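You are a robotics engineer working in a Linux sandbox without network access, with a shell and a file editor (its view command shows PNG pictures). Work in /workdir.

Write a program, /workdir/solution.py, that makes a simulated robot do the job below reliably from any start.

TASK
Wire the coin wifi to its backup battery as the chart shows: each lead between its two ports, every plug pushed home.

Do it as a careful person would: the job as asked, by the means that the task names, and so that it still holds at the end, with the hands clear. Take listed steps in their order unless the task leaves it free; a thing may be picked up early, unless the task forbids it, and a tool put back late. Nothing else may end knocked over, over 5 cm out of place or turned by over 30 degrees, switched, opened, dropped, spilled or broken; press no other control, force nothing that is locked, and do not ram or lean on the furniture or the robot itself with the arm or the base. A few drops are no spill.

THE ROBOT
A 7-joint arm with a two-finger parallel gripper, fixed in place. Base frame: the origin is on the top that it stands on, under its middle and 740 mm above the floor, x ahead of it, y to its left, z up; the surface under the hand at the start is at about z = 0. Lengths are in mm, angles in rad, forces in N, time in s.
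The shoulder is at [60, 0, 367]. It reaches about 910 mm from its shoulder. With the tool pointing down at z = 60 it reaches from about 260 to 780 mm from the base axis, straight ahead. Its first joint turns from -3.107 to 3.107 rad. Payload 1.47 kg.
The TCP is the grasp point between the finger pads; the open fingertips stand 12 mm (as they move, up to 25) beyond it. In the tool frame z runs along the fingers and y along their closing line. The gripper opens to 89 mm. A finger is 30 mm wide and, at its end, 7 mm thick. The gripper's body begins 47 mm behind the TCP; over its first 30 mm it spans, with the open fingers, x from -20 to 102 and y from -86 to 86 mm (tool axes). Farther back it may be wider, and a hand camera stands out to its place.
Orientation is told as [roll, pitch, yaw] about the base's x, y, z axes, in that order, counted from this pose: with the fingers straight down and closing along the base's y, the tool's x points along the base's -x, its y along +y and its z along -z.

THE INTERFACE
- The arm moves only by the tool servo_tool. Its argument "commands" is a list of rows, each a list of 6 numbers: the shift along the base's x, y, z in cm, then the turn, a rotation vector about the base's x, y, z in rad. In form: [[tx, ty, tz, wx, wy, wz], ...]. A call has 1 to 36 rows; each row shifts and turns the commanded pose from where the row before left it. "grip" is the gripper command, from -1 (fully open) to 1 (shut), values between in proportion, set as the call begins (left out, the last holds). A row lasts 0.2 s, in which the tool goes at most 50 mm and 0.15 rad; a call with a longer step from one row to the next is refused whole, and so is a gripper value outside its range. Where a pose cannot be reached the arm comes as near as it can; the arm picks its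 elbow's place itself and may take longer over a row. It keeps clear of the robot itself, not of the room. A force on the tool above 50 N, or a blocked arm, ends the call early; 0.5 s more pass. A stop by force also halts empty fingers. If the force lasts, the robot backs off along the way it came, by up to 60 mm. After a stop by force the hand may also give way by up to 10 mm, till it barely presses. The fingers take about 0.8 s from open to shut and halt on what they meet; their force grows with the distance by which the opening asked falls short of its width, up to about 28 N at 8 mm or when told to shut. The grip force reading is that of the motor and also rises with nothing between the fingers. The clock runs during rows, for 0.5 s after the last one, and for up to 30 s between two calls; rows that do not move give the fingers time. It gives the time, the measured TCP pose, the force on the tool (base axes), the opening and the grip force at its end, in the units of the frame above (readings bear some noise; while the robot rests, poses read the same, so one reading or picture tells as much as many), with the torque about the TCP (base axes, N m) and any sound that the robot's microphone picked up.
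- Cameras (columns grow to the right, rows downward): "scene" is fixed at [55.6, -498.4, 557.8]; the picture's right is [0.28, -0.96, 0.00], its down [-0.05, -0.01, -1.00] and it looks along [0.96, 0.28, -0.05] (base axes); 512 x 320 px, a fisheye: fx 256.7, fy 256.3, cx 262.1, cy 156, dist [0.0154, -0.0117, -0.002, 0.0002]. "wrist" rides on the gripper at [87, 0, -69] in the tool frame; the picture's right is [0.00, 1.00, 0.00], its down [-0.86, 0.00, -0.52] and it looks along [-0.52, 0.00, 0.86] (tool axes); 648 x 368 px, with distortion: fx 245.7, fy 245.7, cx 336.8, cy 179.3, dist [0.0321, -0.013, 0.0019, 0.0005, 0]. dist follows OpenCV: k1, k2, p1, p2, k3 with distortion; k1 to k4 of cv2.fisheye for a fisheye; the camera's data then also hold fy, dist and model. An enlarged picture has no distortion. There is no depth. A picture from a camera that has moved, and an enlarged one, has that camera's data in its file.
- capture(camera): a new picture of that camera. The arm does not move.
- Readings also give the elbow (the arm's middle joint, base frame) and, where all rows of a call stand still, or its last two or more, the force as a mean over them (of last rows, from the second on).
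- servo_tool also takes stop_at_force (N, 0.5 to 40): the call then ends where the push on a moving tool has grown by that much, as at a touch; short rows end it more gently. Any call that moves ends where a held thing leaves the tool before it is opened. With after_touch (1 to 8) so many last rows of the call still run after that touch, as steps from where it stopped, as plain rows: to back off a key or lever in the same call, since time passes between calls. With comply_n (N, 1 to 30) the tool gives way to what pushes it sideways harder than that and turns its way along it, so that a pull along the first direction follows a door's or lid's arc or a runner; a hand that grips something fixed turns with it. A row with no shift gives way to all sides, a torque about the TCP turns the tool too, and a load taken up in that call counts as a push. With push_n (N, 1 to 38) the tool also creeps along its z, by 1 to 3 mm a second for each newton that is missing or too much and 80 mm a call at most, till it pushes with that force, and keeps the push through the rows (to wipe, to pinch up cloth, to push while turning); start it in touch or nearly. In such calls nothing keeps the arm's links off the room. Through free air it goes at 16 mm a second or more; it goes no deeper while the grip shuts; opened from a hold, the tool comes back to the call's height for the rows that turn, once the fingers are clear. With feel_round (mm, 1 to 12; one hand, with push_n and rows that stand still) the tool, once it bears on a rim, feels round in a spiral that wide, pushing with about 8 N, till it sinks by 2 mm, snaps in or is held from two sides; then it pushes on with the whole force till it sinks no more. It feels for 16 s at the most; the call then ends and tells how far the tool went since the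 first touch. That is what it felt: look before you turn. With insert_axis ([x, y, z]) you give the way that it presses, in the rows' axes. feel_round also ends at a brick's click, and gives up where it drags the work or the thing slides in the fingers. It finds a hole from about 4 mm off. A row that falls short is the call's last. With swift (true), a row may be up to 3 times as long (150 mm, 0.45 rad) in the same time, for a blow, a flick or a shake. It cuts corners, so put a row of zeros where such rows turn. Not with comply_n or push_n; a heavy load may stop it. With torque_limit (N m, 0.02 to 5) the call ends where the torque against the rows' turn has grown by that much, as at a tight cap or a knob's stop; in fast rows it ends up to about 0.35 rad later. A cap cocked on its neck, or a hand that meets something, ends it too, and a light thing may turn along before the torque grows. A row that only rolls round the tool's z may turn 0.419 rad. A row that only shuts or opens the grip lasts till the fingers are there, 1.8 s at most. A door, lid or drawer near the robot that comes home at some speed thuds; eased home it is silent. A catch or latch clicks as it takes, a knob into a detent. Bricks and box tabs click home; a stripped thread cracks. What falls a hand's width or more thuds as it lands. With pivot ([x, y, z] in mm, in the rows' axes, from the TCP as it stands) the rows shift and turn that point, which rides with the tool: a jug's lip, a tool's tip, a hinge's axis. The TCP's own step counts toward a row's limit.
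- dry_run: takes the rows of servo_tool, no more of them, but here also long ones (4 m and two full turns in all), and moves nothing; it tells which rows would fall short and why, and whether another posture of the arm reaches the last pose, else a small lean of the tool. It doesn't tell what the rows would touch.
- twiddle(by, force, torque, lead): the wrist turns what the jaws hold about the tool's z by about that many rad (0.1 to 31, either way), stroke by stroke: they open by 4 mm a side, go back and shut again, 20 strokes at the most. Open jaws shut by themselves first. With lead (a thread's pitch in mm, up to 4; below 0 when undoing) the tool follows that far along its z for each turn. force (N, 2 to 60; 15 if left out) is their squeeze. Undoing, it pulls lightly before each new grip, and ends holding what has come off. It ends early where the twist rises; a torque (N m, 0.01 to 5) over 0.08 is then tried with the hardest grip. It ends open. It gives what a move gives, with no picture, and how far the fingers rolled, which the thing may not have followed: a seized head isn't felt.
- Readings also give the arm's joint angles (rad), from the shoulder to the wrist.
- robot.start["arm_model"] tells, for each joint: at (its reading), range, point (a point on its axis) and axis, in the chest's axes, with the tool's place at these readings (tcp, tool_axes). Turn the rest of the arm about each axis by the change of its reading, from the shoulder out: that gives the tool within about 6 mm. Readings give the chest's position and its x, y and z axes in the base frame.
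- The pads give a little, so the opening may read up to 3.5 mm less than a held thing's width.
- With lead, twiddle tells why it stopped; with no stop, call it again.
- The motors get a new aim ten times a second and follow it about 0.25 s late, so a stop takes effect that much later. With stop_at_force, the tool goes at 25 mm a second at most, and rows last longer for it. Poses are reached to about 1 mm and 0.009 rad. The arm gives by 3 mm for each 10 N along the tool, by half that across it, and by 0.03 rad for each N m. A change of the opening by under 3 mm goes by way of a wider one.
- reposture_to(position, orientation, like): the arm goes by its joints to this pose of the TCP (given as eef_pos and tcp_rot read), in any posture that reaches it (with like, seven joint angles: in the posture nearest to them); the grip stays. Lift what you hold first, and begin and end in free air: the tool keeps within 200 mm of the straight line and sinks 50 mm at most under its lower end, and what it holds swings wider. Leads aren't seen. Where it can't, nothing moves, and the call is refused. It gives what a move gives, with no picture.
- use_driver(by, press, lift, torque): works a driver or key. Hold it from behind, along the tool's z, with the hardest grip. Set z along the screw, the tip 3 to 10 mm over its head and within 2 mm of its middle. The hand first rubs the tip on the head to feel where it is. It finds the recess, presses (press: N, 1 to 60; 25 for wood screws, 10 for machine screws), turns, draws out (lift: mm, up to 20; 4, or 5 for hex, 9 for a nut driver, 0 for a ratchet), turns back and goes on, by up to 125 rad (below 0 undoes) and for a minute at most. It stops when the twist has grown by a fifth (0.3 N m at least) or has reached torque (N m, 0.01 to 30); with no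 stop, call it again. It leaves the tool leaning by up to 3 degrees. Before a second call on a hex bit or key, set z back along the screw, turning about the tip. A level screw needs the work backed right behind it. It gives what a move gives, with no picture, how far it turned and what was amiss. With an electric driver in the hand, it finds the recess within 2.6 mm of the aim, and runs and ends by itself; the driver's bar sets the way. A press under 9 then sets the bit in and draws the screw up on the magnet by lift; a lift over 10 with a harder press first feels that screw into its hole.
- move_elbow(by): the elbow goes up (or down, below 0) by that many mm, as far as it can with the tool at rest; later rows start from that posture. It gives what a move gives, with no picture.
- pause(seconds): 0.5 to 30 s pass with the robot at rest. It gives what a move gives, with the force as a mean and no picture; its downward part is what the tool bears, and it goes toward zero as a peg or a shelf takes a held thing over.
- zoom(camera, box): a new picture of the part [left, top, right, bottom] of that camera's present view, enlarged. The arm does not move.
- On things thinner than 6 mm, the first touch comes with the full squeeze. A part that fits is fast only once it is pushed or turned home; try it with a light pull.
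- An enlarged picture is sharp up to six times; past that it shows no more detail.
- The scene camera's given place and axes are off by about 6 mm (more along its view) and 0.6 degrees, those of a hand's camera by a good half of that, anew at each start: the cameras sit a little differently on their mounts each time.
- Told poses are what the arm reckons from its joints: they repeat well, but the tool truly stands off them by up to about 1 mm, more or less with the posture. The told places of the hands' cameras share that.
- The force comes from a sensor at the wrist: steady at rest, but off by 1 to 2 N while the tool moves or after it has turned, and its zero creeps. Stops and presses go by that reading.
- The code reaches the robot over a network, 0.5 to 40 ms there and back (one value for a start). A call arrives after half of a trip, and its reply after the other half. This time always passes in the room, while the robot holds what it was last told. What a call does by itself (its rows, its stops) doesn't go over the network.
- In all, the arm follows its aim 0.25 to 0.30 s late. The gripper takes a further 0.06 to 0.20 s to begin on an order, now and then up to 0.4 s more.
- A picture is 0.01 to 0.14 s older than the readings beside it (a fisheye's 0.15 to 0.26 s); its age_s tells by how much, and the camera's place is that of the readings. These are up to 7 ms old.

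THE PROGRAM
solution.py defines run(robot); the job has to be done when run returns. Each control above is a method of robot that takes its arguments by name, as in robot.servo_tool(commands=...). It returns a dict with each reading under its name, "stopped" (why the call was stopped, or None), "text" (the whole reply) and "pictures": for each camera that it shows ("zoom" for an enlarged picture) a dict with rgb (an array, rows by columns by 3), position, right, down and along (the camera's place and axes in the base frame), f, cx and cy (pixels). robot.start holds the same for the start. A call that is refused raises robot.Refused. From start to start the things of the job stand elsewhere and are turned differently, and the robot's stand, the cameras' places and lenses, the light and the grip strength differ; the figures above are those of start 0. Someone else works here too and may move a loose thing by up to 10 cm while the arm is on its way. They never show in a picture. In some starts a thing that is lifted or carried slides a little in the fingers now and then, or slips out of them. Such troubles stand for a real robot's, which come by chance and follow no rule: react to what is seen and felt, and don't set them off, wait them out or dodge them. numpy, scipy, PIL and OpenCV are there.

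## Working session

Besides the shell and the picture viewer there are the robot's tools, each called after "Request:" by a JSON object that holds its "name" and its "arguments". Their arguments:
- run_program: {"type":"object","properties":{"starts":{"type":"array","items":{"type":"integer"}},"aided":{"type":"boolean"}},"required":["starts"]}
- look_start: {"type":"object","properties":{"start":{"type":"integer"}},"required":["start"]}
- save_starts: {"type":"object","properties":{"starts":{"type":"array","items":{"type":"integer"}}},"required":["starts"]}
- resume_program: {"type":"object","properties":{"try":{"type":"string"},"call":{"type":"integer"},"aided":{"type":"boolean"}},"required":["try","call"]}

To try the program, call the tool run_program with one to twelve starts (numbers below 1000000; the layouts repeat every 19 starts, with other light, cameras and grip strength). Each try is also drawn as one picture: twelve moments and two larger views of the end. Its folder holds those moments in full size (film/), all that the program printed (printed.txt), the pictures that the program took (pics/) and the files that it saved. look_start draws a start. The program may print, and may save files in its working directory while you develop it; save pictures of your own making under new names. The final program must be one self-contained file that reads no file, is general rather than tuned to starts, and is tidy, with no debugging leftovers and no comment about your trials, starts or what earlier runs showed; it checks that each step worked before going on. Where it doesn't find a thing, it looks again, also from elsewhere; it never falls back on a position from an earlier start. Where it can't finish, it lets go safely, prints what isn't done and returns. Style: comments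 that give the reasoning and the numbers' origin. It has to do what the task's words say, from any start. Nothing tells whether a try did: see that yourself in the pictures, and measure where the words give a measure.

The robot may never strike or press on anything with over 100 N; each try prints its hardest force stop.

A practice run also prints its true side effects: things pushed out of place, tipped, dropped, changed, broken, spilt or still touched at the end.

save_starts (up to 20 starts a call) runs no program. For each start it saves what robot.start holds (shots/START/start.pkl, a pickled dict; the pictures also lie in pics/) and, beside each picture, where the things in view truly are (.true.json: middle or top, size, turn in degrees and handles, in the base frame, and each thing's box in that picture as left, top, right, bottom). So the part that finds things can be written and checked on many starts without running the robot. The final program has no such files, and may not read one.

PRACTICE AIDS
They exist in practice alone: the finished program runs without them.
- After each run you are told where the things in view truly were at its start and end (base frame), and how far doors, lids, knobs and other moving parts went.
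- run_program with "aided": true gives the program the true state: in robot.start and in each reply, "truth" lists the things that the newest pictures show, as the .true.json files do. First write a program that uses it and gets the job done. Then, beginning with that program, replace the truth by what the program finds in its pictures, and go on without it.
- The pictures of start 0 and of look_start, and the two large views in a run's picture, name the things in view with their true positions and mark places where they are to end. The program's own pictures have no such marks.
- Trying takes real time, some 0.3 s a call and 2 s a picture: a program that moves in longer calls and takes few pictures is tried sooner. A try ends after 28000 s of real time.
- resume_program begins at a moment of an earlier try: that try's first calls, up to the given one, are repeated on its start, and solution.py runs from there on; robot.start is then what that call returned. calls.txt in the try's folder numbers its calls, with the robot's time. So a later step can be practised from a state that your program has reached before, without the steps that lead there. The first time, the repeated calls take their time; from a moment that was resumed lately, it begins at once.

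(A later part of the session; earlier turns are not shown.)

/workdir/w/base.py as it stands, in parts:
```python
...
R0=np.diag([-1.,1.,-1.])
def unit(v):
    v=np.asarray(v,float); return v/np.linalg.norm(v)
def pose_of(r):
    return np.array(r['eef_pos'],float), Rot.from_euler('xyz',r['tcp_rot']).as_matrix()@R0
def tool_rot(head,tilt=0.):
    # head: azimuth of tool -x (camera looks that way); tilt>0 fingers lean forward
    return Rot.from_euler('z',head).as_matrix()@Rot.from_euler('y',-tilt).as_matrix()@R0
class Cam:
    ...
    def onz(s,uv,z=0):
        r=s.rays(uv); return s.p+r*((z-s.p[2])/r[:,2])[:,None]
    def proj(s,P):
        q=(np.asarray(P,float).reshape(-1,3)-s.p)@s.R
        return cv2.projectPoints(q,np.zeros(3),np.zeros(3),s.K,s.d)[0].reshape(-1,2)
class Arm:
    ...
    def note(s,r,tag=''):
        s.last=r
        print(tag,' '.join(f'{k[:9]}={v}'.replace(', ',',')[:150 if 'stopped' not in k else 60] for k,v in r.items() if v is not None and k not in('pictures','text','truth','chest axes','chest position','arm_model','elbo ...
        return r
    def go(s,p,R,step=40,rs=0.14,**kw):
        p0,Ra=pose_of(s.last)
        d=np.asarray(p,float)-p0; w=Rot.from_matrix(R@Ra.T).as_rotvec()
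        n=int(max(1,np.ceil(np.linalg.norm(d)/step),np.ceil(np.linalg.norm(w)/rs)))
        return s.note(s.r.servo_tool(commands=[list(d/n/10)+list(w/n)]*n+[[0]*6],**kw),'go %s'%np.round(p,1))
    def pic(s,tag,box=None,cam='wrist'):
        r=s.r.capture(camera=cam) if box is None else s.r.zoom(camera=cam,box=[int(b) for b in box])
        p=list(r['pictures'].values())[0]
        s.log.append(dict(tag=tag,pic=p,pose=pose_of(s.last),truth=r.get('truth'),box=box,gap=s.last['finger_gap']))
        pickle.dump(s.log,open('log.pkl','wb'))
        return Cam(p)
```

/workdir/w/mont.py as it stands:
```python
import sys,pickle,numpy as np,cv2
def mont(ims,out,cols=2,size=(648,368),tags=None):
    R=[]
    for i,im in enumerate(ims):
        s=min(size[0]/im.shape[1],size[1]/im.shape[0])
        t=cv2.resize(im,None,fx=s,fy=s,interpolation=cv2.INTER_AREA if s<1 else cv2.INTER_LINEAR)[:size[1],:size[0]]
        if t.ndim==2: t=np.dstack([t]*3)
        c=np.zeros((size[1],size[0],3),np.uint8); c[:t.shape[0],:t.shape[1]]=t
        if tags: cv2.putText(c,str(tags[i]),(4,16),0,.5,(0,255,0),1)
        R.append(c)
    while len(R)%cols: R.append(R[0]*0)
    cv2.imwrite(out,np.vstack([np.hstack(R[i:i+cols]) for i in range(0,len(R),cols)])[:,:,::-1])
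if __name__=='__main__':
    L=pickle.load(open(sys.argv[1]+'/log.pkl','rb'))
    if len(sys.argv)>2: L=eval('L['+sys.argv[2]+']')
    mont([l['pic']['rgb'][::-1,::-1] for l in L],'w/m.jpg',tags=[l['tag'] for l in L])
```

View /workdir/w/m.jpg

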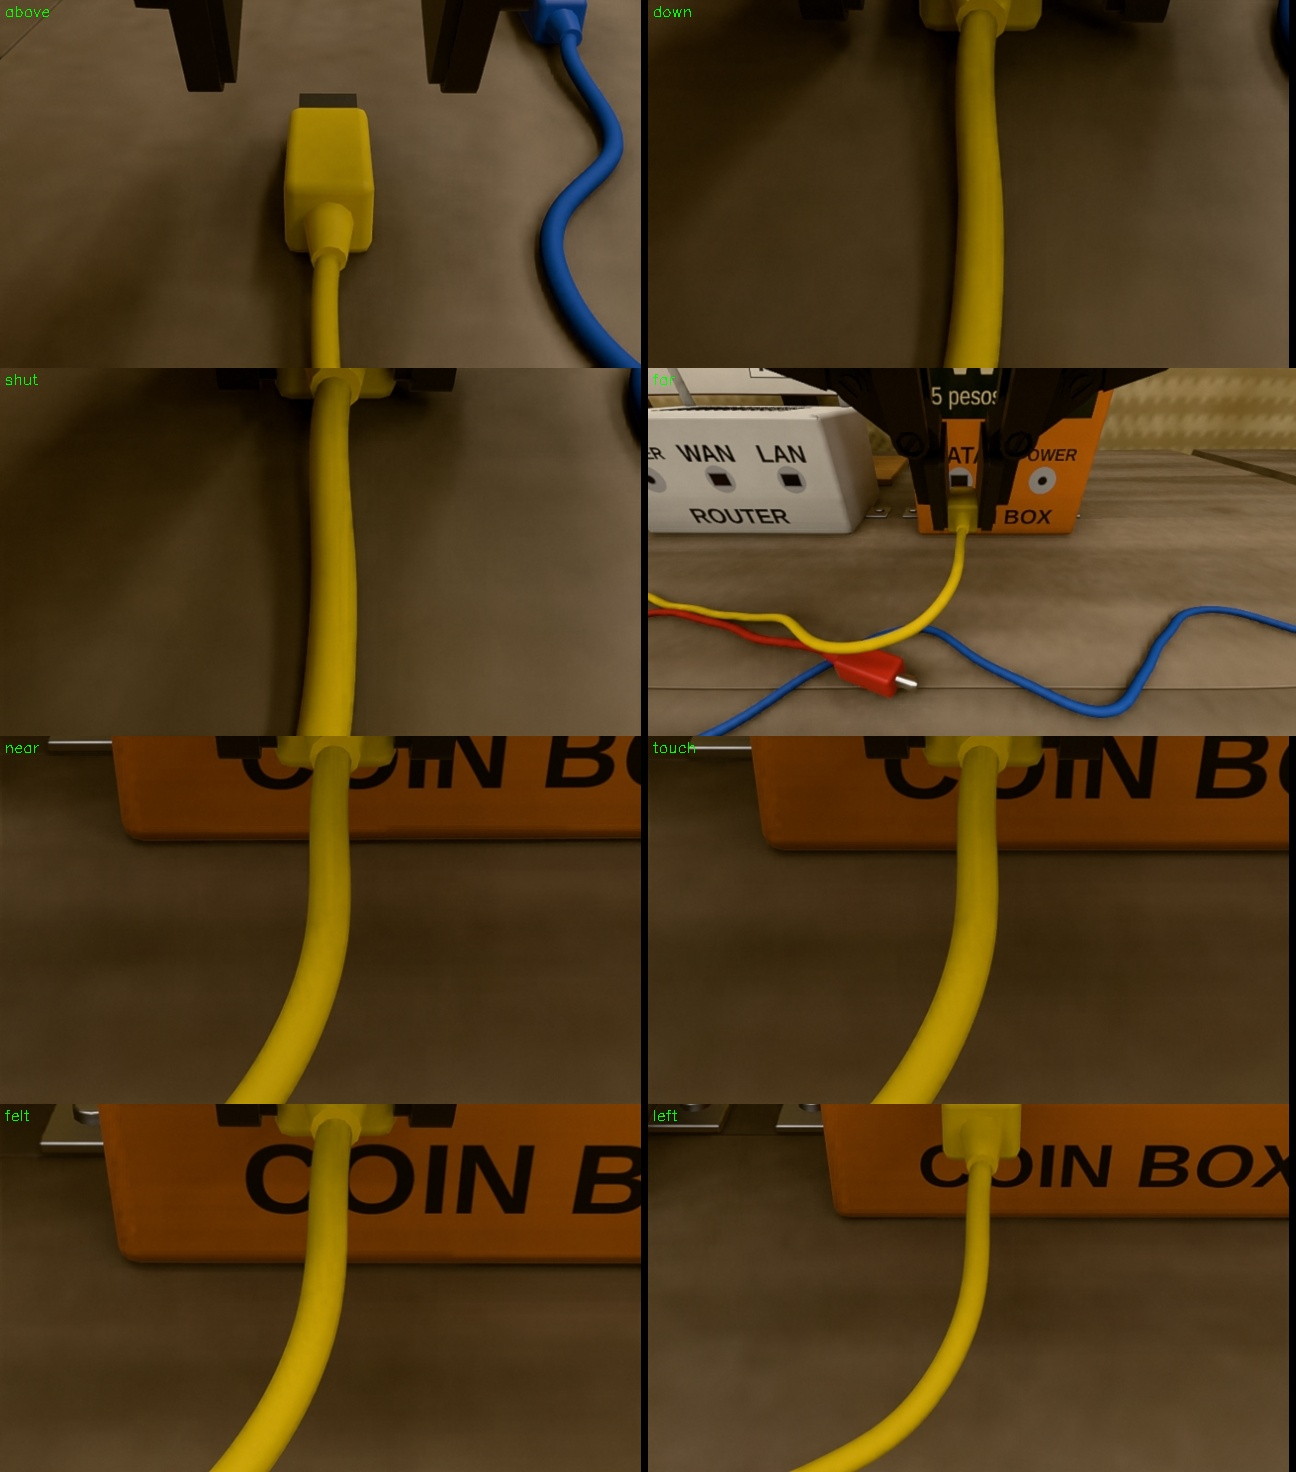

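```bash
cd /workdir; cat > w/t2.py <<'E'
import sys; sys.path.insert(0,'w')
from base import *
np.set_printoptions(suppress=True,precision=3,linewidth=150)
for s in (0,7):
    d=pickle.load(open(f'shots/{s}/start.pkl','rb')); m=d['arm_model']
    P=np.array(m['point']+[m['tcp']]); A=np.array(m['axis']+m['tool_axes'])
    for i in range(7):
        R=Rot.from_rotvec(-m['at'][i]*unit(A[i])).as_matrix()
        P[i+1:]=P[i]+(P[i+1:]-P[i])@R.T; A[i+1:]=A[i+1:]@R.T
    print(P.round(1).tolist()); print(A.round(3).tolist())
c=Cam(pickle.load(open('shots/7/start.pkl','rb'))['pictures']['wrist'])
print(c.onz([[1148-589,1170-1104],[1088-589,1342-1104]],100)); 
for z in (60,70,80): print(z,c.onz([[1112-589,1169-1104],[1056-589,1328-1104]],z))
c=Cam(pickle.load(open('shots/8/start.pkl','rb'))['pictures']['wrist'])
print(c.onz([[733-589,55]],100),c.onz([[753-589,53]],70))
# pole by fisheye rays
def fr(s,u,v):
    p=pickle.load(open(f'shots/{s}/start.pkl','rb'))['pictures']['scene']
    K=np.array([[p['f'],0,p['cx']],[0,p['fy'],p['cy']],[0,0,1]])
    n=cv2.fisheye.undistortPoints(np.array([[[u/1.15,v/1.15]]]),K,p['dist'])[0,0]
    return p['position'],unit(n[0]*p['right']+n[1]*p['down']+p['along'])
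for s,u,v in [(8,483,100),(8,450,38),(8,428,45),(16,393,118),(16,374,58),(16,347,65),(10,412,85),(16,380,200),(16,410,200)]:
    o,r=fr(s,u,v); print(s,u,v,o+r*(-o[1]/r[1]))
for pts in ([(8,483,100),(16,393,118),(5,335,437-368)],[(12,224,192),(5,327,672-368),(14,275,1003-736),(1,355,492-368)]):
    M=0;b=0
    for q in pts:
        o,r=fr(*q); Q=np.eye(3)-np.outer(r,r); M=M+Q; b=b+Q@o
    print(np.linalg.solve(M,b))
E
python3 w/t2.py
```

```text
[[60.0, 0.0, 0.0], [60.0, 0.0, 0.0], [60.0, -0.0, 293.1], [112.6, -0.0, 293.1], [35.1, 0.0, 635.6], [35.1, 0.0, 635.6], [-40.9, 0.0, 732.5], [-41.0, 0.1, 882.3]]
[[0.0, 0.0, 1.0], [-0.0, 1.0, 0.0], [0.0, 0.0, 1.0], [-0.0, 1.0, -0.0], [-0.0, 0.0, 1.0], [0.0, 1.0, -0.0], [0.0, 0.0, 1.0], [-1.0, 0.0, 0.0], [-0.0, -1.0, 0.0], [0.0, 0.0, 1.0]]
[[60.0, 0.0, 0.0], [60.0, 0.0, 0.0], [60.0, -0.0, 293.0], [112.5, 0.0, 293.0], [35.0, 0.0, 635.5], [35.0, 0.0, 635.5], [-41.0, 0.1, 732.5], [-41.0, 0.0, 882.3]]
[[0.0, 0.0, 1.0], [-0.0, 1.0, 0.0], [0.0, -0.0, 1.0], [-0.0, 1.0, -0.0], [-0.0, 0.0, 1.0], [-0.0, 1.0, -0.0], [-0.0, 0.0, 1.0], [-1.0, -0.0, -0.0], [0.0, -1.0, 0.0], [-0.0, 0.0, 1.0]]
[[-135.185 -101.475  100.   ]
 [ 144.192  -78.396  100.   ]]
60 [[-131.958 -117.045   60.   ]
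 [ 147.33  -115.396   60.   ]]
70 [[-133.085 -123.859   70.   ]
 [ 138.556 -122.255   70.   ]]
80 [[-134.211 -130.673   80.   ]
 [ 129.781 -129.114   80.   ]]
[[133.225 213.325 100.   ]] [[133.604 214.988  70.   ]]
8 483 100 [-166.619    0.     766.13 ]
8 450 38 [-110.543    0.     924.525]
8 428 45 [-53.065   0.    905.894]
16 393 118 [-165.879    0.     771.175]
16 374 58 [-131.061    0.     929.859]
16 347 65 [-61.273   0.    905.677]
10 412 85 [-191.134    0.     780.233]
16 380 200 [-125.953    0.     579.472]
16 410 200 [-198.216    0.     578.468]
[-103.86   183.67   707.471]
[-100.542  182.362  111.405]
```

```bash
cd /workdir; cat > w/kin.py <<'E'
SHOULDER=np.array([60.,0,367]); 
QLO=np.array([-3.05433,-2.02458,-3.05433,-0.05236,-3.05433,-1.65806,-3.05433]); QHI=np.array([3.05433,2.05949,3.05433,3.15905,3.05433,3.10669,3.05433])
def rz(a):
    a=np.asarray(a,float); c,s,o=np.cos(a),np.sin(a),np.zeros_like(a)
    return np.stack([c,-s,o,s,c,o,o,o,o+1],-1).reshape(a.shape+(3,3))
def ry(a):
    a=np.asarray(a,float); c,s,o=np.cos(a),np.sin(a),np.zeros_like(a)
    return np.stack([c,o,s,o,o+1,o,-s,o,c],-1).reshape(a.shape+(3,3))
UP=np.array([52.5,0,293]); FORE=np.array([-77.5,0,342.5]); HAND=np.array([-76,0,246.8])
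def wrap(a): return (a+np.pi)%(2*np.pi)-np.pi
def fk(q):
    q=np.asarray(q,float)
    R3=rz(q[...,0])@ry(q[...,1])@rz(q[...,2]); E=SHOULDER+R3@UP
    R4=R3@ry(q[...,3]); W=E+R4@FORE
    R6=R4@rz(q[...,4])@ry(q[...,5])
    return W+R6@HAND,R6@rz(q[...,6]+np.pi),E,W
def ik(p,R,n=180):
    q7=np.linspace(-np.pi,np.pi,n,endpoint=False)
    R6=R@rz(-q7-np.pi); D=p-R6@HAND-SHOULDER; L=np.linalg.norm(D,axis=1)
    a,b=np.linalg.norm(UP),np.linalg.norm(FORE)
    with np.errstate(invalid='ignore'):
        q4=np.arccos((L*L-a*a-b*b)/(2*a*b))+np.arctan2(UP[0],UP[2])-np.arctan2(FORE[0],FORE[2])
        v=UP+ry(q4)@FORE; g=np.arctan2(v[:,0],v[:,2]); be=q4-g
        B=rz(np.arctan2(D[:,1],D[:,0]))@ry(np.arccos(D[:,2]/L))
        x,y,z=np.einsum('nji,nj->in',B,R6[:,:,1])
        sp=np.arccos(-z/np.tan(be)/np.hypot(x,y))
        out=[]
        for s in (1,-1):
            R3=B@rz(np.arctan2(y,x)+s*sp)@ry(-g)
            M=(R3@ry(q4)).transpose(0,2,1)@R6
            q=np.c_[np.arctan2(R3[:,1,2],R3[:,0,2]),np.arccos(R3[:,2,2]),np.arctan2(R3[:,2,1],-R3[:,2,0]),q4,np.arctan2(-M[:,0,1],M[:,1,1]),np.arctan2(-M[:,2,0],M[:,2,2]),q7]
            q2=q.copy(); q2[:,[0,2]]=wrap(q[:,[0,2]]+np.pi); q2[:,1]*=-1
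            out+=[q,q2]
    q=np.vstack(out)
    return q[((q>QLO+.1)&(q<QHI-.1)).all(1)]
E
cat w/base.py w/kin.py > w/t3.py; cat >> w/t3.py <<'E'
np.set_printoptions(suppress=True,precision=2,linewidth=150)
print(fk([-2.395, -1.157, 1.979, 1.972, 1.709, 1.197, 1.119]))
for r in (330,500,750):
  for h in (0,15,60):
    p=np.array([r,0,100.]); R=tool_rot(np.radians(h),np.radians(25))
    q=ik(p,R,36); P,RR,E,W=fk(q); print(r,h,len(q),abs(P-p).max(),abs(RR-R).max())
    k=(E[:,2]>480)&(q[:,1]>0); print(np.c_[q,E/100][k][::2])
E
python3 w/t3.py
```

```text
(array([602.71, -86.19,  74.16]), array([[-0.66, -0.7 ,  0.27],
       [-0.65,  0.71,  0.27],
       [-0.38, -0.  , -0.93]]), array([295.79, 152.52, 465.73]), array([509.74, -81.64, 315.04]))
330 0 48 2.984279490192421e-13 1.1437366748714957e-15
[[-2.12  1.02  1.33  3.04 -2.24  0.78 -1.92 -0.31 -2.45  5.1 ]
 [-1.98  0.64  1.41  2.98 -2.3   0.48 -1.57  0.35 -1.88  5.96]
 [-1.86  0.4   1.44  2.92 -2.45  0.3  -1.22  0.75 -1.31  6.34]
 [-1.74  0.25  1.45  2.87 -2.63  0.21 -0.87  0.98 -0.86  6.49]
 [-1.59  0.14  1.41  2.84 -2.83  0.16 -0.52  1.11 -0.49  6.56]
 [ 1.47  0.09 -1.35  2.83  2.93  0.14  0.35  1.15  0.32  6.58]
 [ 1.67  0.19 -1.44  2.85  2.73  0.18  0.7   1.06  0.66  6.54]
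 [ 1.8   0.32 -1.45  2.89  2.53  0.25  1.05  0.88  1.07  6.43]
 [ 1.92  0.51 -1.43  2.95  2.37  0.38  1.4   0.58  1.58  6.19]
 [ 2.05  0.81 -1.38  3.01  2.26  0.61  1.75  0.05  2.19  5.61]]
330 15 48 5.343281372915953e-12 1.7819079545233762e-14
[[-2.15  0.96  1.26  3.   -2.19  0.59 -2.27 -0.33 -2.36  5.23]
 [-1.98  0.66  1.29  2.93 -2.31  0.33 -1.92  0.3  -1.95  5.9 ]
 [-1.84  0.49  1.29  2.87 -2.5   0.2  -1.57  0.68 -1.58  6.19]
 [-1.72  0.37  1.29  2.83 -2.7   0.14 -1.22  0.91 -1.27  6.34]
 [-1.62  0.29  1.3   2.8  -2.92  0.1  -0.87  1.06 -1.    6.44]
 [-1.41  0.1   1.36  2.81  2.82  0.11  0.    1.17 -0.32  6.57]
 [-0.3   0.    0.37  2.85  2.61  0.16  0.35  1.13  0.03  6.6 ]
 [ 1.81  0.14 -1.63  2.9   2.41  0.25  0.7   1.02  0.5   6.57]
 [ 1.88  0.38 -1.58  2.96  2.25  0.43  1.05  0.77  1.2   6.39]
 [ 1.96  0.78 -1.48  3.03  2.18  0.75  1.4   0.29  2.14  5.72]]
330 60 60 2.7355895326763857e-13 8.881784197001252e-16
[[-0.97  0.36  0.31  2.69 -2.06 -0.37 -2.79  1.57 -1.15  6.24]
 [-1.2   0.42  0.59  2.62 -2.38 -0.3  -2.44  1.45 -1.39  6.16]
 [-1.29  0.47  0.75  2.57 -2.68 -0.27 -2.09  1.4  -1.51  6.11]
 [-1.43  0.57  1.1   2.55  2.89 -0.26 -1.22  1.32 -1.69  6.01]
 [-1.48  0.61  1.23  2.58  2.6  -0.28 -0.87  1.26 -1.77  5.97]
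 [-1.53  0.67  1.35  2.64  2.3  -0.31 -0.52  1.18 -1.89  5.89]
 [-1.6   0.8   1.46  2.71  1.96 -0.41 -0.17  1.06 -2.16  5.66]
 [-1.87  0.15  1.76  2.92  1.3   0.26  0.7   0.99 -0.48  6.58]
 [-1.87  0.37  1.65  3.    0.81  0.07  1.05  0.8  -1.13  6.42]
 [-1.91  0.42  1.55  3.04  0.32  0.03  1.4   0.69 -1.32  6.34]
 [-1.93  0.45  1.39  3.05 -0.2   0.02  1.75  0.61 -1.45  6.27]
 [-1.91  0.49  1.23  3.01 -0.7   0.05  2.09  0.55 -1.62  6.17]
 [-1.96  0.63  1.17  2.94 -1.18  0.18  2.44  0.32 -1.94  5.91]]
500 0 76 3.126388037344441e-13 8.288659086978395e-16
[[-1.49  1.12  1.28  2.5  -1.99  0.83 -1.92  1.33 -2.65  4.81]
 [-1.02  0.54  0.82  2.42 -1.97  0.25 -1.57  1.88 -1.33  6.01]
 [-0.51  0.41  0.33  2.35 -2.16  0.04 -1.22  2.1  -0.64  6.16]
 [-0.25  0.4   0.11  2.28 -2.43 -0.04 -0.87  2.19 -0.35  6.16]
 [-0.12  0.41  0.03  2.23 -2.71 -0.07 -0.52  2.24 -0.19  6.15]
 [ 0.08  0.41 -0.01  2.22  2.85 -0.08  0.35  2.25  0.12  6.14]
 [ 0.18  0.41 -0.06  2.25  2.57 -0.06  0.7   2.22  0.26  6.15]
 [ 0.36  0.4  -0.19  2.31  2.29 -0.01  1.05  2.15  0.47  6.17]
 [ 0.73  0.44 -0.54  2.38  2.05  0.11  1.4   2.01  0.9   6.13]
 [ 1.3   0.76 -1.1   2.46  1.94  0.49  1.75  1.65  1.98  5.63]
 [ 0.21  0.37 -0.29  2.66 -0.38 -0.33 -2.79  2.13  0.17  6.22]
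 [ 0.41  0.42 -0.56  2.61 -0.74 -0.37 -2.44  2.19  0.38  6.16]
 [ 0.63  0.54 -0.84  2.54 -1.05 -0.48 -2.09  2.28  0.75  6.01]
 [ 0.91  0.86 -1.17  2.46 -1.2  -0.78 -1.75  2.43  1.56  5.42]
 [-0.77  0.66  1.    2.5   1.15 -0.59  1.92  2.35 -1.08  5.82]
 [-0.51  0.47  0.7   2.58  0.91 -0.41  2.27  2.23 -0.53  6.1 ]
 [-0.31  0.39  0.43  2.64  0.57 -0.35  2.62  2.16 -0.26  6.19]]
500 15 81 4.085620730620576e-13 7.771561172376096e-16
[[-1.52  1.1   1.23  2.48 -1.91  0.68 -2.27  1.24 -2.66  4.84]
 [-1.04  0.57  0.77  2.4  -1.93  0.12 -1.92  1.88 -1.46  5.93]
 [-0.72  0.48  0.46  2.32 -2.16 -0.04 -1.57  2.09 -0.98  6.05]
 [-0.57  0.47  0.36  2.25 -2.45 -0.09 -1.22  2.18 -0.8   6.06]
 [-0.5   0.47  0.34  2.21 -2.74 -0.11 -0.87  2.23 -0.68  6.06]
 [-0.41  0.46  0.39  2.19  2.95 -0.12 -0.17  2.26 -0.51  6.08]
 [-0.37  0.44  0.41  2.22  2.66 -0.11  0.17  2.25 -0.42  6.11]
 [-0.3   0.42  0.39  2.27  2.37 -0.08  0.52  2.22 -0.29  6.15]
 [-0.11  0.38  0.23  2.34  2.09 -0.01  0.87  2.15 -0.05  6.21]
 [ 0.6   0.39 -0.48  2.42  1.89  0.21  1.22  2.01  0.68  6.21]
 [ 1.39  1.02 -1.28  2.5   1.96  0.89  1.57  1.56  2.44  5.09]
 [-0.01  0.41 -0.25  2.56 -0.98 -0.36 -2.62  2.22 -0.14  6.16]
 [ 0.41  0.53 -0.71  2.48 -1.23 -0.54 -2.27  2.41  0.41  5.99]
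 [ 0.87  1.06 -1.23  2.4  -1.21 -1.07 -1.92  2.68  1.69  4.96]
 [-0.91  0.66  1.07  2.5   1.18 -0.47  1.57  2.2  -1.29  5.83]
 [-0.77  0.51  0.88  2.58  0.89 -0.34  1.92  2.12 -0.91  6.06]
 [-0.67  0.44  0.72  2.63  0.53 -0.3   2.27  2.08 -0.73  6.15]
 [-0.56  0.4   0.52  2.66  0.15 -0.28  2.62  2.06 -0.61  6.19]]
500 60 45 3.552713678800501e-13 7.216449660063518e-16
[[ 0.17  0.74 -0.62  2.06 -1.84 -0.87 -2.44  2.92  0.09  5.54]
 [-0.37  0.65  0.03  1.98 -2.33 -0.59 -2.09  2.65 -0.78  5.68]
 [-0.61  0.69  0.36  1.93 -2.72 -0.51 -1.75  2.55 -1.13  5.62]
 [-0.88  0.82  0.83  1.92  2.82 -0.5  -1.05  2.42 -1.59  5.41]
 [-0.99  0.93  1.05  1.96  2.45 -0.56 -0.7   2.34 -1.85  5.22]
 [ 0.59  0.44 -0.69  2.37  1.35  0.67  0.87  2.13  0.63  6.15]
 [-0.68  0.4   0.6   2.45  0.76  0.27  1.22  1.98 -0.74  6.2 ]
 [-0.99  0.5   0.84  2.49  0.3   0.18  1.57  1.87 -1.21  6.07]
 [-1.14  0.59  0.91  2.49 -0.17  0.17  1.92  1.77 -1.55  5.92]
 [-1.27  0.71  0.97  2.46 -0.63  0.23  2.27  1.66 -1.91  5.69]
 [-1.45  0.99  1.12  2.39 -1.14  0.46  2.62  1.37 -2.5   5.1 ]]
750 0 16 4.334310688136611e-13 6.3851823658773935e-16
[[-0.2   0.86  0.2   1.65 -0.49  0.23 -2.79  3.12 -0.41  5.19]
 [-0.52  0.98  0.6   1.58 -1.09  0.42 -2.44  3.07 -1.08  4.94]
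 [ 0.33  0.89 -0.35  1.62  0.76  0.29  2.62  3.11  0.68  5.12]]
750 15 13 7.958078640513122e-13 1.1657341758564144e-15
[[ 0.42  0.95 -0.52  1.56  1.14  0.49  2.09  3.12  0.85  5.01]
 [ 0.04  0.85 -0.03  1.63  0.5   0.27  2.44  3.14  0.08  5.22]
 [-0.18  0.86  0.19  1.66  0.    0.22  2.79  3.13 -0.37  5.2 ]]
750 60 15 5.684341886080801e-13 6.661338147750939e-16
[[ 0.21  1.01 -0.46  1.32  1.04  0.92  1.4   3.32  0.34  4.82]
 [-0.3   0.97  0.3   1.38  0.26  0.67  1.75  3.22 -0.66  4.92]]
```

```bash
cd /workdir; cat w/base.py w/kin.py > solution.py; cat > w/x1.py <<'E'
def hv(h): return np.array([np.cos(h),np.sin(h),0])
def tr(a,name):
    print('TRUTH',[(t['centre'],t['yaw'],t['tilt']) for t in a.last['truth'] if t['name']==name])
def chain(poses,q0):
    layers=[]
    for p,R in poses:
        q=ik(p,R); E=fk(q)[2]; layers.append((q,((660-E[:,2])/200)**2))
    cost=layers[0][1]+0.02*((layers[0][0]-q0)**2).sum(1); back=[]
    for (qa,_),(qb,c) in zip(layers,layers[1:]):
        m=cost[:,None]+5*((qa[:,None]-qb[None])**2).sum(2); back.append(m.argmin(0)); cost=m.min(0)+c
    i=cost.argmin(); out=[layers[-1][0][i]]
    for b,l in zip(back[::-1],layers[-2::-1]): i=b[i]; out.append(l[0][i])
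    return out[::-1]
def rep(a,q):
    p,R,_,_=fk(q); t=a.last['t']; q0=np.array(a.last['joint angles']); t0=time.time()
    try: a.last=r=a.r.reposture_to(position=list(p),orientation=list(Rot.from_matrix(R@R0).as_euler('xyz')),like=list(q))
    except a.r.Refused as e: print('REFUSED',e); return
    print('rep dq %.2f dt %.1f real %.1f qerr %.3f perr'%(abs(q-q0).max(),r['t']-t,time.time()-t0,abs(q-r['joint angles']).max()),(r['eef_pos']-p).round(1),r['stopped'],q.round(1))
def one(a,robot,name,c,h,half,port,hn,off,lift=1.):
    T=np.radians(25); Z=[283,190,391,252]
    R=tool_rot(h,T); F=np.array([c[0],c[1],half])+hv(h)*14
    p=F-hv(h)*30; p[2]=lift; p=p-R@[15,0,25.3]
    Ft=R.T@(F-p); R2=tool_rot(hn,T); n=hv(hn); q=np.array(port)-R2@Ft+off
    A=p+[0,0,70]; B=q-n*60+[0,0,20]
    qs=chain([(A+[0,0,60],R)]+[(A+(B-A)*s,tool_rot(h+wrap(hn-h)*s,T)) for s in np.linspace(0,1,6)],np.array(a.last['joint angles']))
    a.go(pose_of(a.last)[0]*[1,1,0]+[0,0,200],pose_of(a.last)[1],grip=0.35)
    rep(a,qs[0])
    a.go(p+[0,0,30],R); a.pic('above',[257,120,417,210])
    a.go(p,R,step=8,stop_at_force=8); a.pic('down',Z)
    a.note(robot.servo_tool(commands=[[0]*6],grip=1)); a.pic('shut',Z); tr(a,name)
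    p,R=pose_of(a.last); Ft=R.T@(F-p); q=np.array(port)-R2@Ft+off
    a.go(A,R)
    for k in qs[2:]: rep(a,k)
    a.go(q-n*50,R2); a.pic('far',[274,195,400,267]);
    a.go(q-n*18,R2); a.go(q-n*16,R2); tr(a,name)
    a.go(q+n*3,R2,step=1,stop_at_force=6); a.pic('touch',Z); tr(a,name)
    print('depth',(pose_of(a.last)[0]-q)@n)
    a.note(robot.servo_tool(commands=[[0]*6]*3,push_n=20,feel_round=5,insert_axis=list(n)))
    print('depth',(pose_of(a.last)[0]-q)@n,pose_of(a.last)[0]-q)
    tr(a,name)
    a.note(robot.servo_tool(commands=[list(-n*.03)+[0]*3]*10+[[0]*6]*2),'pull3'); tr(a,name)
    a.note(robot.servo_tool(commands=[list(-n*.03)+[0]*3]*10+[[0]*6]*2),'pull6'); tr(a,name)
    a.note(robot.servo_tool(commands=[[0]*6]*3,push_n=20,insert_axis=list(n)),'push')
    a.note(robot.servo_tool(commands=[[0]*6],grip=0.4))
    p,R=pose_of(a.last)
    a.go(p-n*15+[0,0,35],R); a.pic('left',[257,140,417,230]); tr(a,name)
def run(robot):
    a=Arm(robot)
    one(a,robot,'red plug',(228,143),np.radians(130),6.5,[361.3,190.5,50],np.radians(45),np.zeros(3))
    c=[t for t in a.last['truth'] if t['name']=='red plug'][1]
    one(a,robot,'red plug',c['centre'],np.radians(c['yaw']-90),6.5,[450.3,102.6,50],np.radians(45),np.array([0,0,-3]),lift=4.5)
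E
cat w/x1.py >> solution.py
```

```text
(no output)
```

Request:
{"name": "run_program", "arguments": {"starts": [0], "aided": true}}

```text
start 0: the program ran to its end; ended at 84 s after 54 calls; force stops 0; side effects: none; picture: runs/006_start0/film.png
truly, at the start (base frame, mm): red lead middle [374.0, 11.0, 5.0]; red plug middle [228.0, 143.0, 7.0], turned 40.0 degrees; red plug middle [498.0, -135.0, 7.0], turned 25.0 degrees; yellow lead middle [547.0, -99.0, 3.0]; yellow plug middle [396.0, 23.0, 8.0], turned 51.0 degrees; yellow plug middle [697.0, -221.0, 8.0], turned 51.0 degrees; blue lead middle [477.0, -118.0, 2.0]; blue plug middle [229.0, 85.0, 7.0], turned 49.0 degrees; blue plug middle [726.0, -323.0, 7.0], turned 51.0 degrees
truly, at the end (base frame, mm): red lead middle [314.0, 71.0, 27.0]; red plug middle [350.0, 180.0, 51.0], turned -45.0 degrees; red plug middle [439.0, 92.0, 50.0], turned 135.0 degrees; yellow lead middle [547.0, -99.0, 3.0]; yellow plug middle [396.0, 23.0, 8.0], turned 51.0 degrees; yellow plug middle [697.0, -221.0, 8.0], turned 51.0 degrees; blue lead middle [477.0, -118.0, 2.0]; blue plug middle [229.0, 85.0, 7.0], turned 49.0 degrees; blue plug middle [726.0, -323.0, 7.0], turned 51.0 degrees; wiring chart middle [556.0, 294.0, 175.0], turned -45.0 degrees
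95.5  48.8  74.9] t=64.7 eef_pos=[395.8,48.5,74.8] tcp_rot=[0.004,-0.445,0.777] force=[1.7,-1.3,1.2] wrist_tor=[0.13,0.28,0.13] finger_ga=12.8 grip_forc=27.4
go [418.1  71.5  74.9] t=65.7 eef_pos=[418.2,71.7,74.7] tcp_rot=[-0.005,-0.429,0.791] force=[2.0,-1.4,1.0] wrist_tor=[0.15,0.31,0.14] finger_ga=12.8 grip_forc=28.1
go [419.6  72.9  74.9] t=66.7 eef_pos=[419.2,72.7,74.9] tcp_rot=[0.0,-0.443,0.789] force=[1.6,-1.2,1.1] wrist_tor=[0.11,0.28,0.12] finger_ga=12.8 grip_forc=27.8
TRUTH [([350.0, 180.0, 51.0], -45.0, 88), ([429.0, 82.0, 47.0], 135.0, 90)]
go [433.   86.3  74.9] stopped=stopped in row 10: the force on the tool changed by  t=69.3 eef_pos=[423.2,76.8,75.8] tcp_rot=[0.0,-0.438,0.784] force=[-0.2,-0.6,0.9] wrist_tor=[0.06,0.02,0.04] finger_ga=12.8 grip_forc=27.7 stopped i=the force on the tool changed by as much as was as
TRUTH [([350.0, 180.0, 51.0], -45.0, 88), ([433.0, 86.0, 48.0], 135.0, 90)]
depth -10.650257272545861
 stopped=stopped in row 3: it sank and bears again,or is held t=74.0 eef_pos=[433.3,86.3,77.6] tcp_rot=[0.009,-0.272,0.782] force=[-0.6,-1.4,0.2] mean forc=[-7.98,-7.72,2.64] wrist_tor=[0.02,-0.05,-0.01] finger_ga=12.8 grip_forc=28.3 the tool =[9.5,9.4,2.1] heard=snap stopped i=it sank and bears again,or is held from two sides;
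depth 3.2090356387104872 [2.43560455 2.10265718 2.65395178]
TRUTH [([350.0, 180.0, 51.0], -45.0, 88), ([439.0, 92.0, 50.0], 135.0, 90)]
pull3 t=77.0 eef_pos=[433.2,86.2,77.5] tcp_rot=[0.009,-0.276,0.784] force=[3.3,2.2,-2.1] mean forc=[3.42,2.28,-2.07] wrist_tor=[0.0,-0.13,-0.04] finger_ga=12.8 grip_forc=27.5
TRUTH [([350.0, 180.0, 51.0], -45.0, 88), ([439.0, 92.0, 50.0], 135.0, 90)]
pull6 t=80.0 eef_pos=[432.8,85.8,77.5] tcp_rot=[0.009,-0.281,0.784] force=[7.3,5.2,-4.3] mean forc=[7.44,5.22,-4.36] wrist_tor=[0.06,-0.11,-0.05] finger_ga=12.8 grip_forc=27.3
TRUTH [([350.0, 180.0, 51.0], -45.0, 88), ([439.0, 92.0, 50.0], 135.0, 90)]
push t=81.1 eef_pos=[433.7,86.8,77.2] tcp_rot=[0.012,-0.253,0.777] force=[-13.3,-9.3,9.9] mean forc=[-5.86,-4.35,5.61] wrist_tor=[-0.17,0.26,0.08] finger_ga=13.2 grip_forc=28.0
 t=82.5 eef_pos=[433.6,86.8,77.1] tcp_rot=[0.012,-0.251,0.777] force=[-0.3,0.0,0.4] mean forc=[0.08,-0.01,0.33] wrist_tor=[-0.01,-0.04,-0.01] finger_ga=26.9 grip_forc=0.0
go [423.   76.2 112.1] t=83.5 eef_pos=[430.1,83.7,112.4] tcp_rot=[0.009,-0.274,0.784] force=[0.1,0.1,0.0] wrist_tor=[-0.02,0.01,0.0] finger_ga=26.9 grip_forc=0.0
TRUTH [([350.0, 180.0, 51.0], -45.0, 88), ([439.0, 92.0, 50.0], 135.0, 91)]
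```

```bash
cd /workdir; sed -n 1,42p runs/006_start0/printed.txt | sed 's/wrist_tor=[^ ]* //; s/stopped i=.*//; s/stopped=stopped in row//' | cut -c1-230; python3 w/mont.py runs/006_start0 '1:7'
```

```text
go [ 444.2 -113.9  200. ] t=1.4 eef_pos=[443.7,-113.6,199.3] tcp_rot=[0.0,0.002,0.0] force=[0.1,0.0,-0.1] finger_ga=28.3 grip_forc=0.0
rep dq 5.21 dt 6.6 real 3.9 qerr 0.006 perr [ 0.1  0.2 -0.1] None [-0.6  0.3  0.7  2.5 -2.8 -0.7 -2.4]
go [236.4 133.   60.3] t=9.3 eef_pos=[236.3,132.5,60.1] tcp_rot=[-0.002,-0.438,2.269] force=[-2.1,1.3,-1.4] finger_ga=28.3 grip_forc=0.0
go [236.4 133.   30.3] t=11.3 eef_pos=[236.0,132.8,30.6] tcp_rot=[-0.002,-0.438,2.271] force=[0.1,0.4,-0.3] finger_ga=28.3 grip_forc=0.0
 t=12.6 eef_pos=[236.0,132.8,30.7] tcp_rot=[-0.002,-0.438,2.271] force=[0.0,0.4,-0.2] mean forc=[0.01,0.43,-0.17] finger_ga=12.8 grip_forc=27.9
TRUTH [([228.0, 143.0, 7.0], 40.0, 90), ([498.0, -135.0, 7.0], 25.0, 90)]
go [236.4 133.  100.3] t=13.8 eef_pos=[236.5,133.7,99.7] tcp_rot=[-0.002,-0.438,2.271] force=[0.0,0.5,-0.6] finger_ga=12.8 grip_forc=27.9
rep dq 0.35 dt 1.1 real 2.3 qerr 0.009 perr [ 0.  -0.1  0.2] None [-0.7  0.5  0.7  2.6 -2.9 -0.4 -2.2]
rep dq 0.20 dt 1.0 real 2.0 qerr 0.130 perr [-0.4 -0.  -0.5] None [-0.8  0.5  0.8  2.6 -2.8 -0.3 -2. ]
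rep dq 0.27 dt 0.9 real 2.1 qerr 0.208 perr [ 0.2  0.3 -0.1] None [-1.   0.5  1.   2.7 -2.8 -0.1 -1.9]
rep dq 0.38 dt 1.2 real 2.8 qerr 0.007 perr [-0.1 -0.  -0.4] None [-1.2  0.5  1.1  2.8 -2.7  0.  -1.7]
rep dq 0.17 dt 1.0 real 1.8 qerr 0.019 perr [-0.1  0.4  0. ] None [-1.3  0.5  1.2  2.8 -2.6  0.2 -1.5]
go [306.6 136.4  74.2] t=20.0 eef_pos=[306.6,136.2,74.0] tcp_rot=[-0.002,-0.434,0.787] force=[1.4,0.1,1.3] finger_ga=13.2 grip_forc=28.0
go [329.2 159.   74.2] t=21.0 eef_pos=[329.0,159.3,74.0] tcp_rot=[0.009,-0.44,0.783] force=[1.3,0.1,0.7] finger_ga=13.2 grip_forc=28.1
go [330.7 160.4  74.2] t=21.9 eef_pos=[330.8,159.8,75.1] tcp_rot=[0.0,-0.436,0.78] force=[1.1,-0.1,0.7] finger_ga=13.2 grip_forc=28.3
TRUTH [([340.0, 169.0, 51.0], -45.0, 90), ([503.0, -133.0, 7.0], 41.0, 90)]
go [344.1 173.9  74.2]  13: the force on the tool changed by  t=25.1 eef_pos=[337.5,167.0,74.4] tcp_rot=[0.002,-0.433,0.789] force=[0.0,1.6,-0.3] finger_ga=13.2 grip_forc=27.9 
TRUTH [([347.0, 176.0, 50.0], -44.0, 89), ([503.0, -133.0, 7.0], 41.0, 90)]
depth -6.53115602272336
  3: it sank and bears again,or is held t=35.3 eef_pos=[342.0,173.9,77.4] tcp_rot=[-0.035,-0.354,0.794] force=[-1.3,-2.1,-0.9] mean forc=[-5.88,-5.79,0.44] finger_ga=13.2 grip_forc=28.2 the tool =[4.2,6.2,3.1] heard=snap 
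depth 1.5298612828032851 [0.02680304 2.13674753 3.15426442]
TRUTH [([350.0, 180.0, 52.0], -45.0, 84), ([503.0, -132.0, 7.0], 41.0, 90)]
pull3 t=38.3 eef_pos=[341.9,173.8,77.2] tcp_rot=[-0.037,-0.359,0.796] force=[3.6,3.7,-1.6] mean forc=[3.73,3.68,-1.57] finger_ga=13.2 grip_forc=27.3
TRUTH [([350.0, 180.0, 52.0], -45.0, 84), ([503.0, -132.0, 7.0], 41.0, 90)]
pull6 t=41.2 eef_pos=[341.6,173.5,77.1] tcp_rot=[-0.039,-0.367,0.798] force=[8.2,8.6,-3.3] mean forc=[8.23,8.64,-3.17] finger_ga=13.2 grip_forc=27.2
TRUTH [([350.0, 180.0, 52.0], -45.0, 84), ([503.0, -132.0, 7.0], 41.0, 90)]
push t=42.4 eef_pos=[342.1,174.6,77.4] tcp_rot=[-0.037,-0.335,0.787] force=[-11.5,-17.8,7.0] mean forc=[-5.1,-9.24,4.92] finger_ga=12.8 grip_forc=27.8
 t=44.0 eef_pos=[342.1,174.4,77.3] tcp_rot=[-0.037,-0.337,0.787] force=[0.4,0.2,-0.1] mean forc=[0.39,-0.03,-0.08] finger_ga=26.9 grip_forc=0.1
go [331.5 163.8 112.3] t=45.0 eef_pos=[338.1,170.4,112.7] tcp_rot=[-0.038,-0.356,0.797] force=[0.2,0.4,-0.2] finger_ga=26.9 grip_forc=0.0
TRUTH [([350.0, 180.0, 51.0], -45.0, 87), ([503.0, -132.0, 7.0], 41.0, 90)]
go [338.1 170.4 200. ] t=47.1 eef_pos=[338.2,170.9,199.9] tcp_rot=[-0.04,-0.354,0.792] force=[0.4,-0.2,0.2] finger_ga=28.8 grip_forc=0.0
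rep dq 4.73 dt 6.0 real 3.1 qerr 0.047 perr [-0.2  0.   0.1] None [ 0.3  0.4 -0.4  2.1  2.8 -0.4  1.2]
go [ 494.4 -122.1   63.8] t=54.4 eef_pos=[494.2,-122.7,63.1] tcp_rot=[0.002,-0.431,-0.862] force=[-0.3,-1.2,-0.6] finger_ga=28.8 grip_forc=0.1
go [ 494.4 -122.1   33.8] t=56.4 eef_pos=[495.1,-122.0,34.4] tcp_rot=[-0.002,-0.438,-0.85] force=[0.1,0.0,0.5] finger_ga=28.8 grip_forc=0.1
 t=57.6 eef_pos=[495.1,-121.9,34.4] tcp_rot=[-0.002,-0.438,-0.85] force=[0.2,0.1,0.4] mean forc=[0.15,-0.06,0.32] finger_ga=13.2 grip_forc=27.7
TRUTH [([350.0, 180.0, 51.0], -45.0, 87), ([504.0, -132.0, 7.0], 42.0, 90)]
go [ 494.4 -122.1  103.8] t=58.8 eef_pos=[494.4,-121.9,103.8] tcp_rot=[-0.002,-0.438,-0.85] force=[0.5,-0.1,-0.2] finger_ga=13.2 grip_forc=27.6
rep dq 0.20 dt 1.0 real 1.8 qerr 0.070 perr [ 0.3 -0.  -0.1] None [ 0.4  0.5 -0.5  2.3  2.6 -0.1  1.1]
rep dq 0.17 dt 1.0 real 1.3 qerr 0.033 perr [-0.6  0.4  0. ] None [ 0.5  0.4 -0.5  2.4  2.4  0.1  1. ]
rep dq 0.19 dt 1.0 real 1.5 qerr 0.047 perr [-0.6  0.6  0.4] None [ 0.6  0.3 -0.5  2.6  2.3  0.2  0.9]
rep dq 0.22 dt 0.9 real 1.6 qerr 0.078 perr [0.2 0.  0. ] None [ 0.6  0.2 -0.5  2.7  2.1  0.3  0.8]
rep dq 0.21 dt 1.1 real 2.0 qerr 0.008 perr [-0.2  0.1 -0.1] None [ 0.7  0.2 -0.6  2.7  1.8  0.3  0.7]
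```

View /workdir/w/m.jpg

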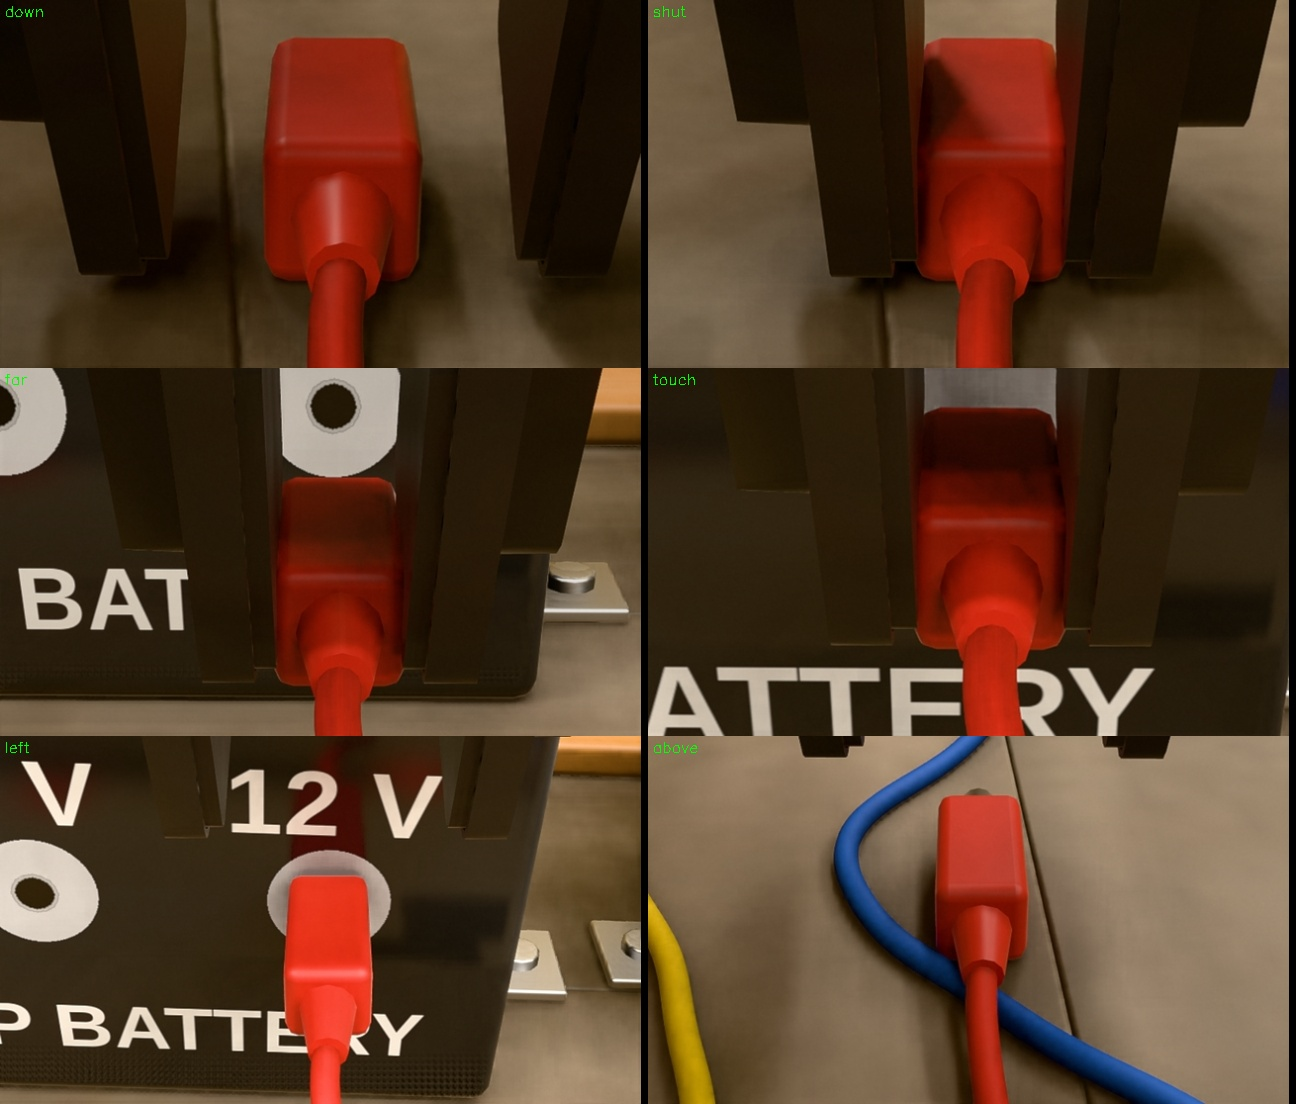

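```bash
cd /workdir; cat > w/t4.py <<'E'
import sys,json; sys.path.insert(0,'w')
from base import *
for s in range(19):
    d=pickle.load(open(f'shots/{s}/start.pkl','rb')); c=Cam(d['pictures']['wrist'])
    im=cv2.GaussianBlur(c.rgb.astype(np.float32)/255,(0,0),0.7); hsv=cv2.cvtColor(im,cv2.COLOR_RGB2HSV)
    out={}
    for t in json.load(open(f'shots/{s}/pics/000_wrist.true.json'))['things']:
        if 'plug' in t['name']:
            u,v=c.proj(t['centre'])[0].round().astype(int)
            if 3<u<644 and 3<v<364:
                p=hsv[v-2:v+3,u-2:u+3].reshape(-1,3); k=np.argsort(-p[:,1]*p[:,2])[:9]; m=np.median(p[k],0)
                if m[2]>.2: out[t['name'][0]]='%3d %.2f %.2f'%tuple(m)
    f=hsv.reshape(-1,3); o=f[(f[:,1]>.75)&(f[:,2]>.55)&(f[:,0]>15)&(f[:,0]<38)]
    w=im.reshape(-1,3); w=w[w.min(1)>np.percentile(w.min(1),98)]
    print(s,out,'tab %3d %.2f %.2f'%tuple(np.median(f,0)),'or %3d %.2f'%tuple(np.median(o,0)[:2]),'white',(np.median(w,0)*255).astype(int))
E
python3 w/t4.py
```

```text
0 {'r': '  7 0.87 0.67', 'y': ' 47 0.91 0.80'} tab  34 0.38 0.45 or  29 0.95 white [203 189 168]
1 {'r': '  6 0.72 0.57', 'y': ' 45 0.67 0.78', 'b': '219 0.52 0.61'} tab  36 0.31 0.48 or  26 0.82 white [198 190 169]
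2 {'r': '  5 0.85 0.73', 'y': ' 46 0.88 0.92', 'b': '218 0.70 0.69'} tab  29 0.31 0.52 or  27 0.90 white [230 215 199]
3 {'r': '  3 0.65 0.80', 'y': ' 52 0.69 0.94', 'b': '218 0.68 0.82'} tab  48 0.21 0.52 or  30 0.86 white [227 241 237]
4 {'r': '  2 0.62 0.90', 'y': ' 46 0.68 0.95', 'b': '221 0.60 0.85'} tab  30 0.23 0.57 or  26 0.83 white [241 237 232]
5 {'r': '  6 0.86 0.73', 'y': ' 47 0.94 0.90', 'b': '215 0.75 0.69'} tab  34 0.33 0.52 or  29 0.90 white [232 223 202]
6 {'r': '  7 0.89 0.75', 'y': ' 45 0.86 0.98', 'b': '217 0.69 0.71'} tab  32 0.41 0.52 or  28 0.91 white [236 217 194]
7 {'r': '  7 0.86 0.69', 'y': ' 48 0.88 0.84', 'b': '217 0.77 0.58'} tab  33 0.31 0.45 or  29 0.90 white [197 192 184]
8 {'r': '  2 0.66 0.74', 'y': ' 46 0.84 0.79'} tab  35 0.26 0.42 or  27 0.86 white [208 202 189]
9 {'r': '  6 0.88 0.67', 'y': ' 50 0.91 0.82', 'b': '216 0.81 0.61'} tab  35 0.24 0.44 or  29 0.89 white [214 214 208]
10 {'r': '  4 0.81 0.55', 'y': ' 46 0.88 0.67', 'b': '217 0.75 0.47'} tab  34 0.35 0.34 or  27 0.86 white [175 168 155]
11 {'r': '  7 0.83 0.79', 'y': ' 49 0.86 0.93', 'b': '214 0.74 0.72'} tab  42 0.28 0.54 or  30 0.94 white [216 212 188]
12 {'r': '  7 0.90 0.60', 'y': ' 47 0.92 0.75', 'b': '221 0.65 0.27'} tab  31 0.38 0.41 or  28 0.92 white [203 192 177]
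13 {'r': '  8 0.90 0.69', 'y': ' 45 0.91 0.90', 'b': '215 0.81 0.55'} tab  31 0.42 0.49 or  28 0.94 white [215 194 169]
14 {'r': '  8 0.86 0.76', 'y': ' 45 0.91 0.93', 'b': '214 0.74 0.61'} tab  31 0.40 0.49 or  28 0.96 white [202 188 174]
15 {'r': '  8 0.89 0.68', 'y': ' 45 0.85 0.84', 'b': '215 0.69 0.51'} tab  35 0.42 0.46 or  28 0.93 white [204 188 159]
16 {'r': '  1 0.68 0.75', 'y': ' 46 0.61 0.88', 'b': '221 0.65 0.56'} tab  25 0.18 0.52 or  27 0.85 white [209 203 200]
17 {'r': '  3 0.63 0.79', 'y': ' 44 0.64 0.88'} tab  33 0.37 0.45 or  26 0.86 white [217 209 197]
18 {'r': '  5 0.12 0.88', 'y': ' 28 0.93 0.55', 'b': '218 0.70 0.59'} tab  37 0.30 0.48 or  27 0.82 white [226 225 218]
```

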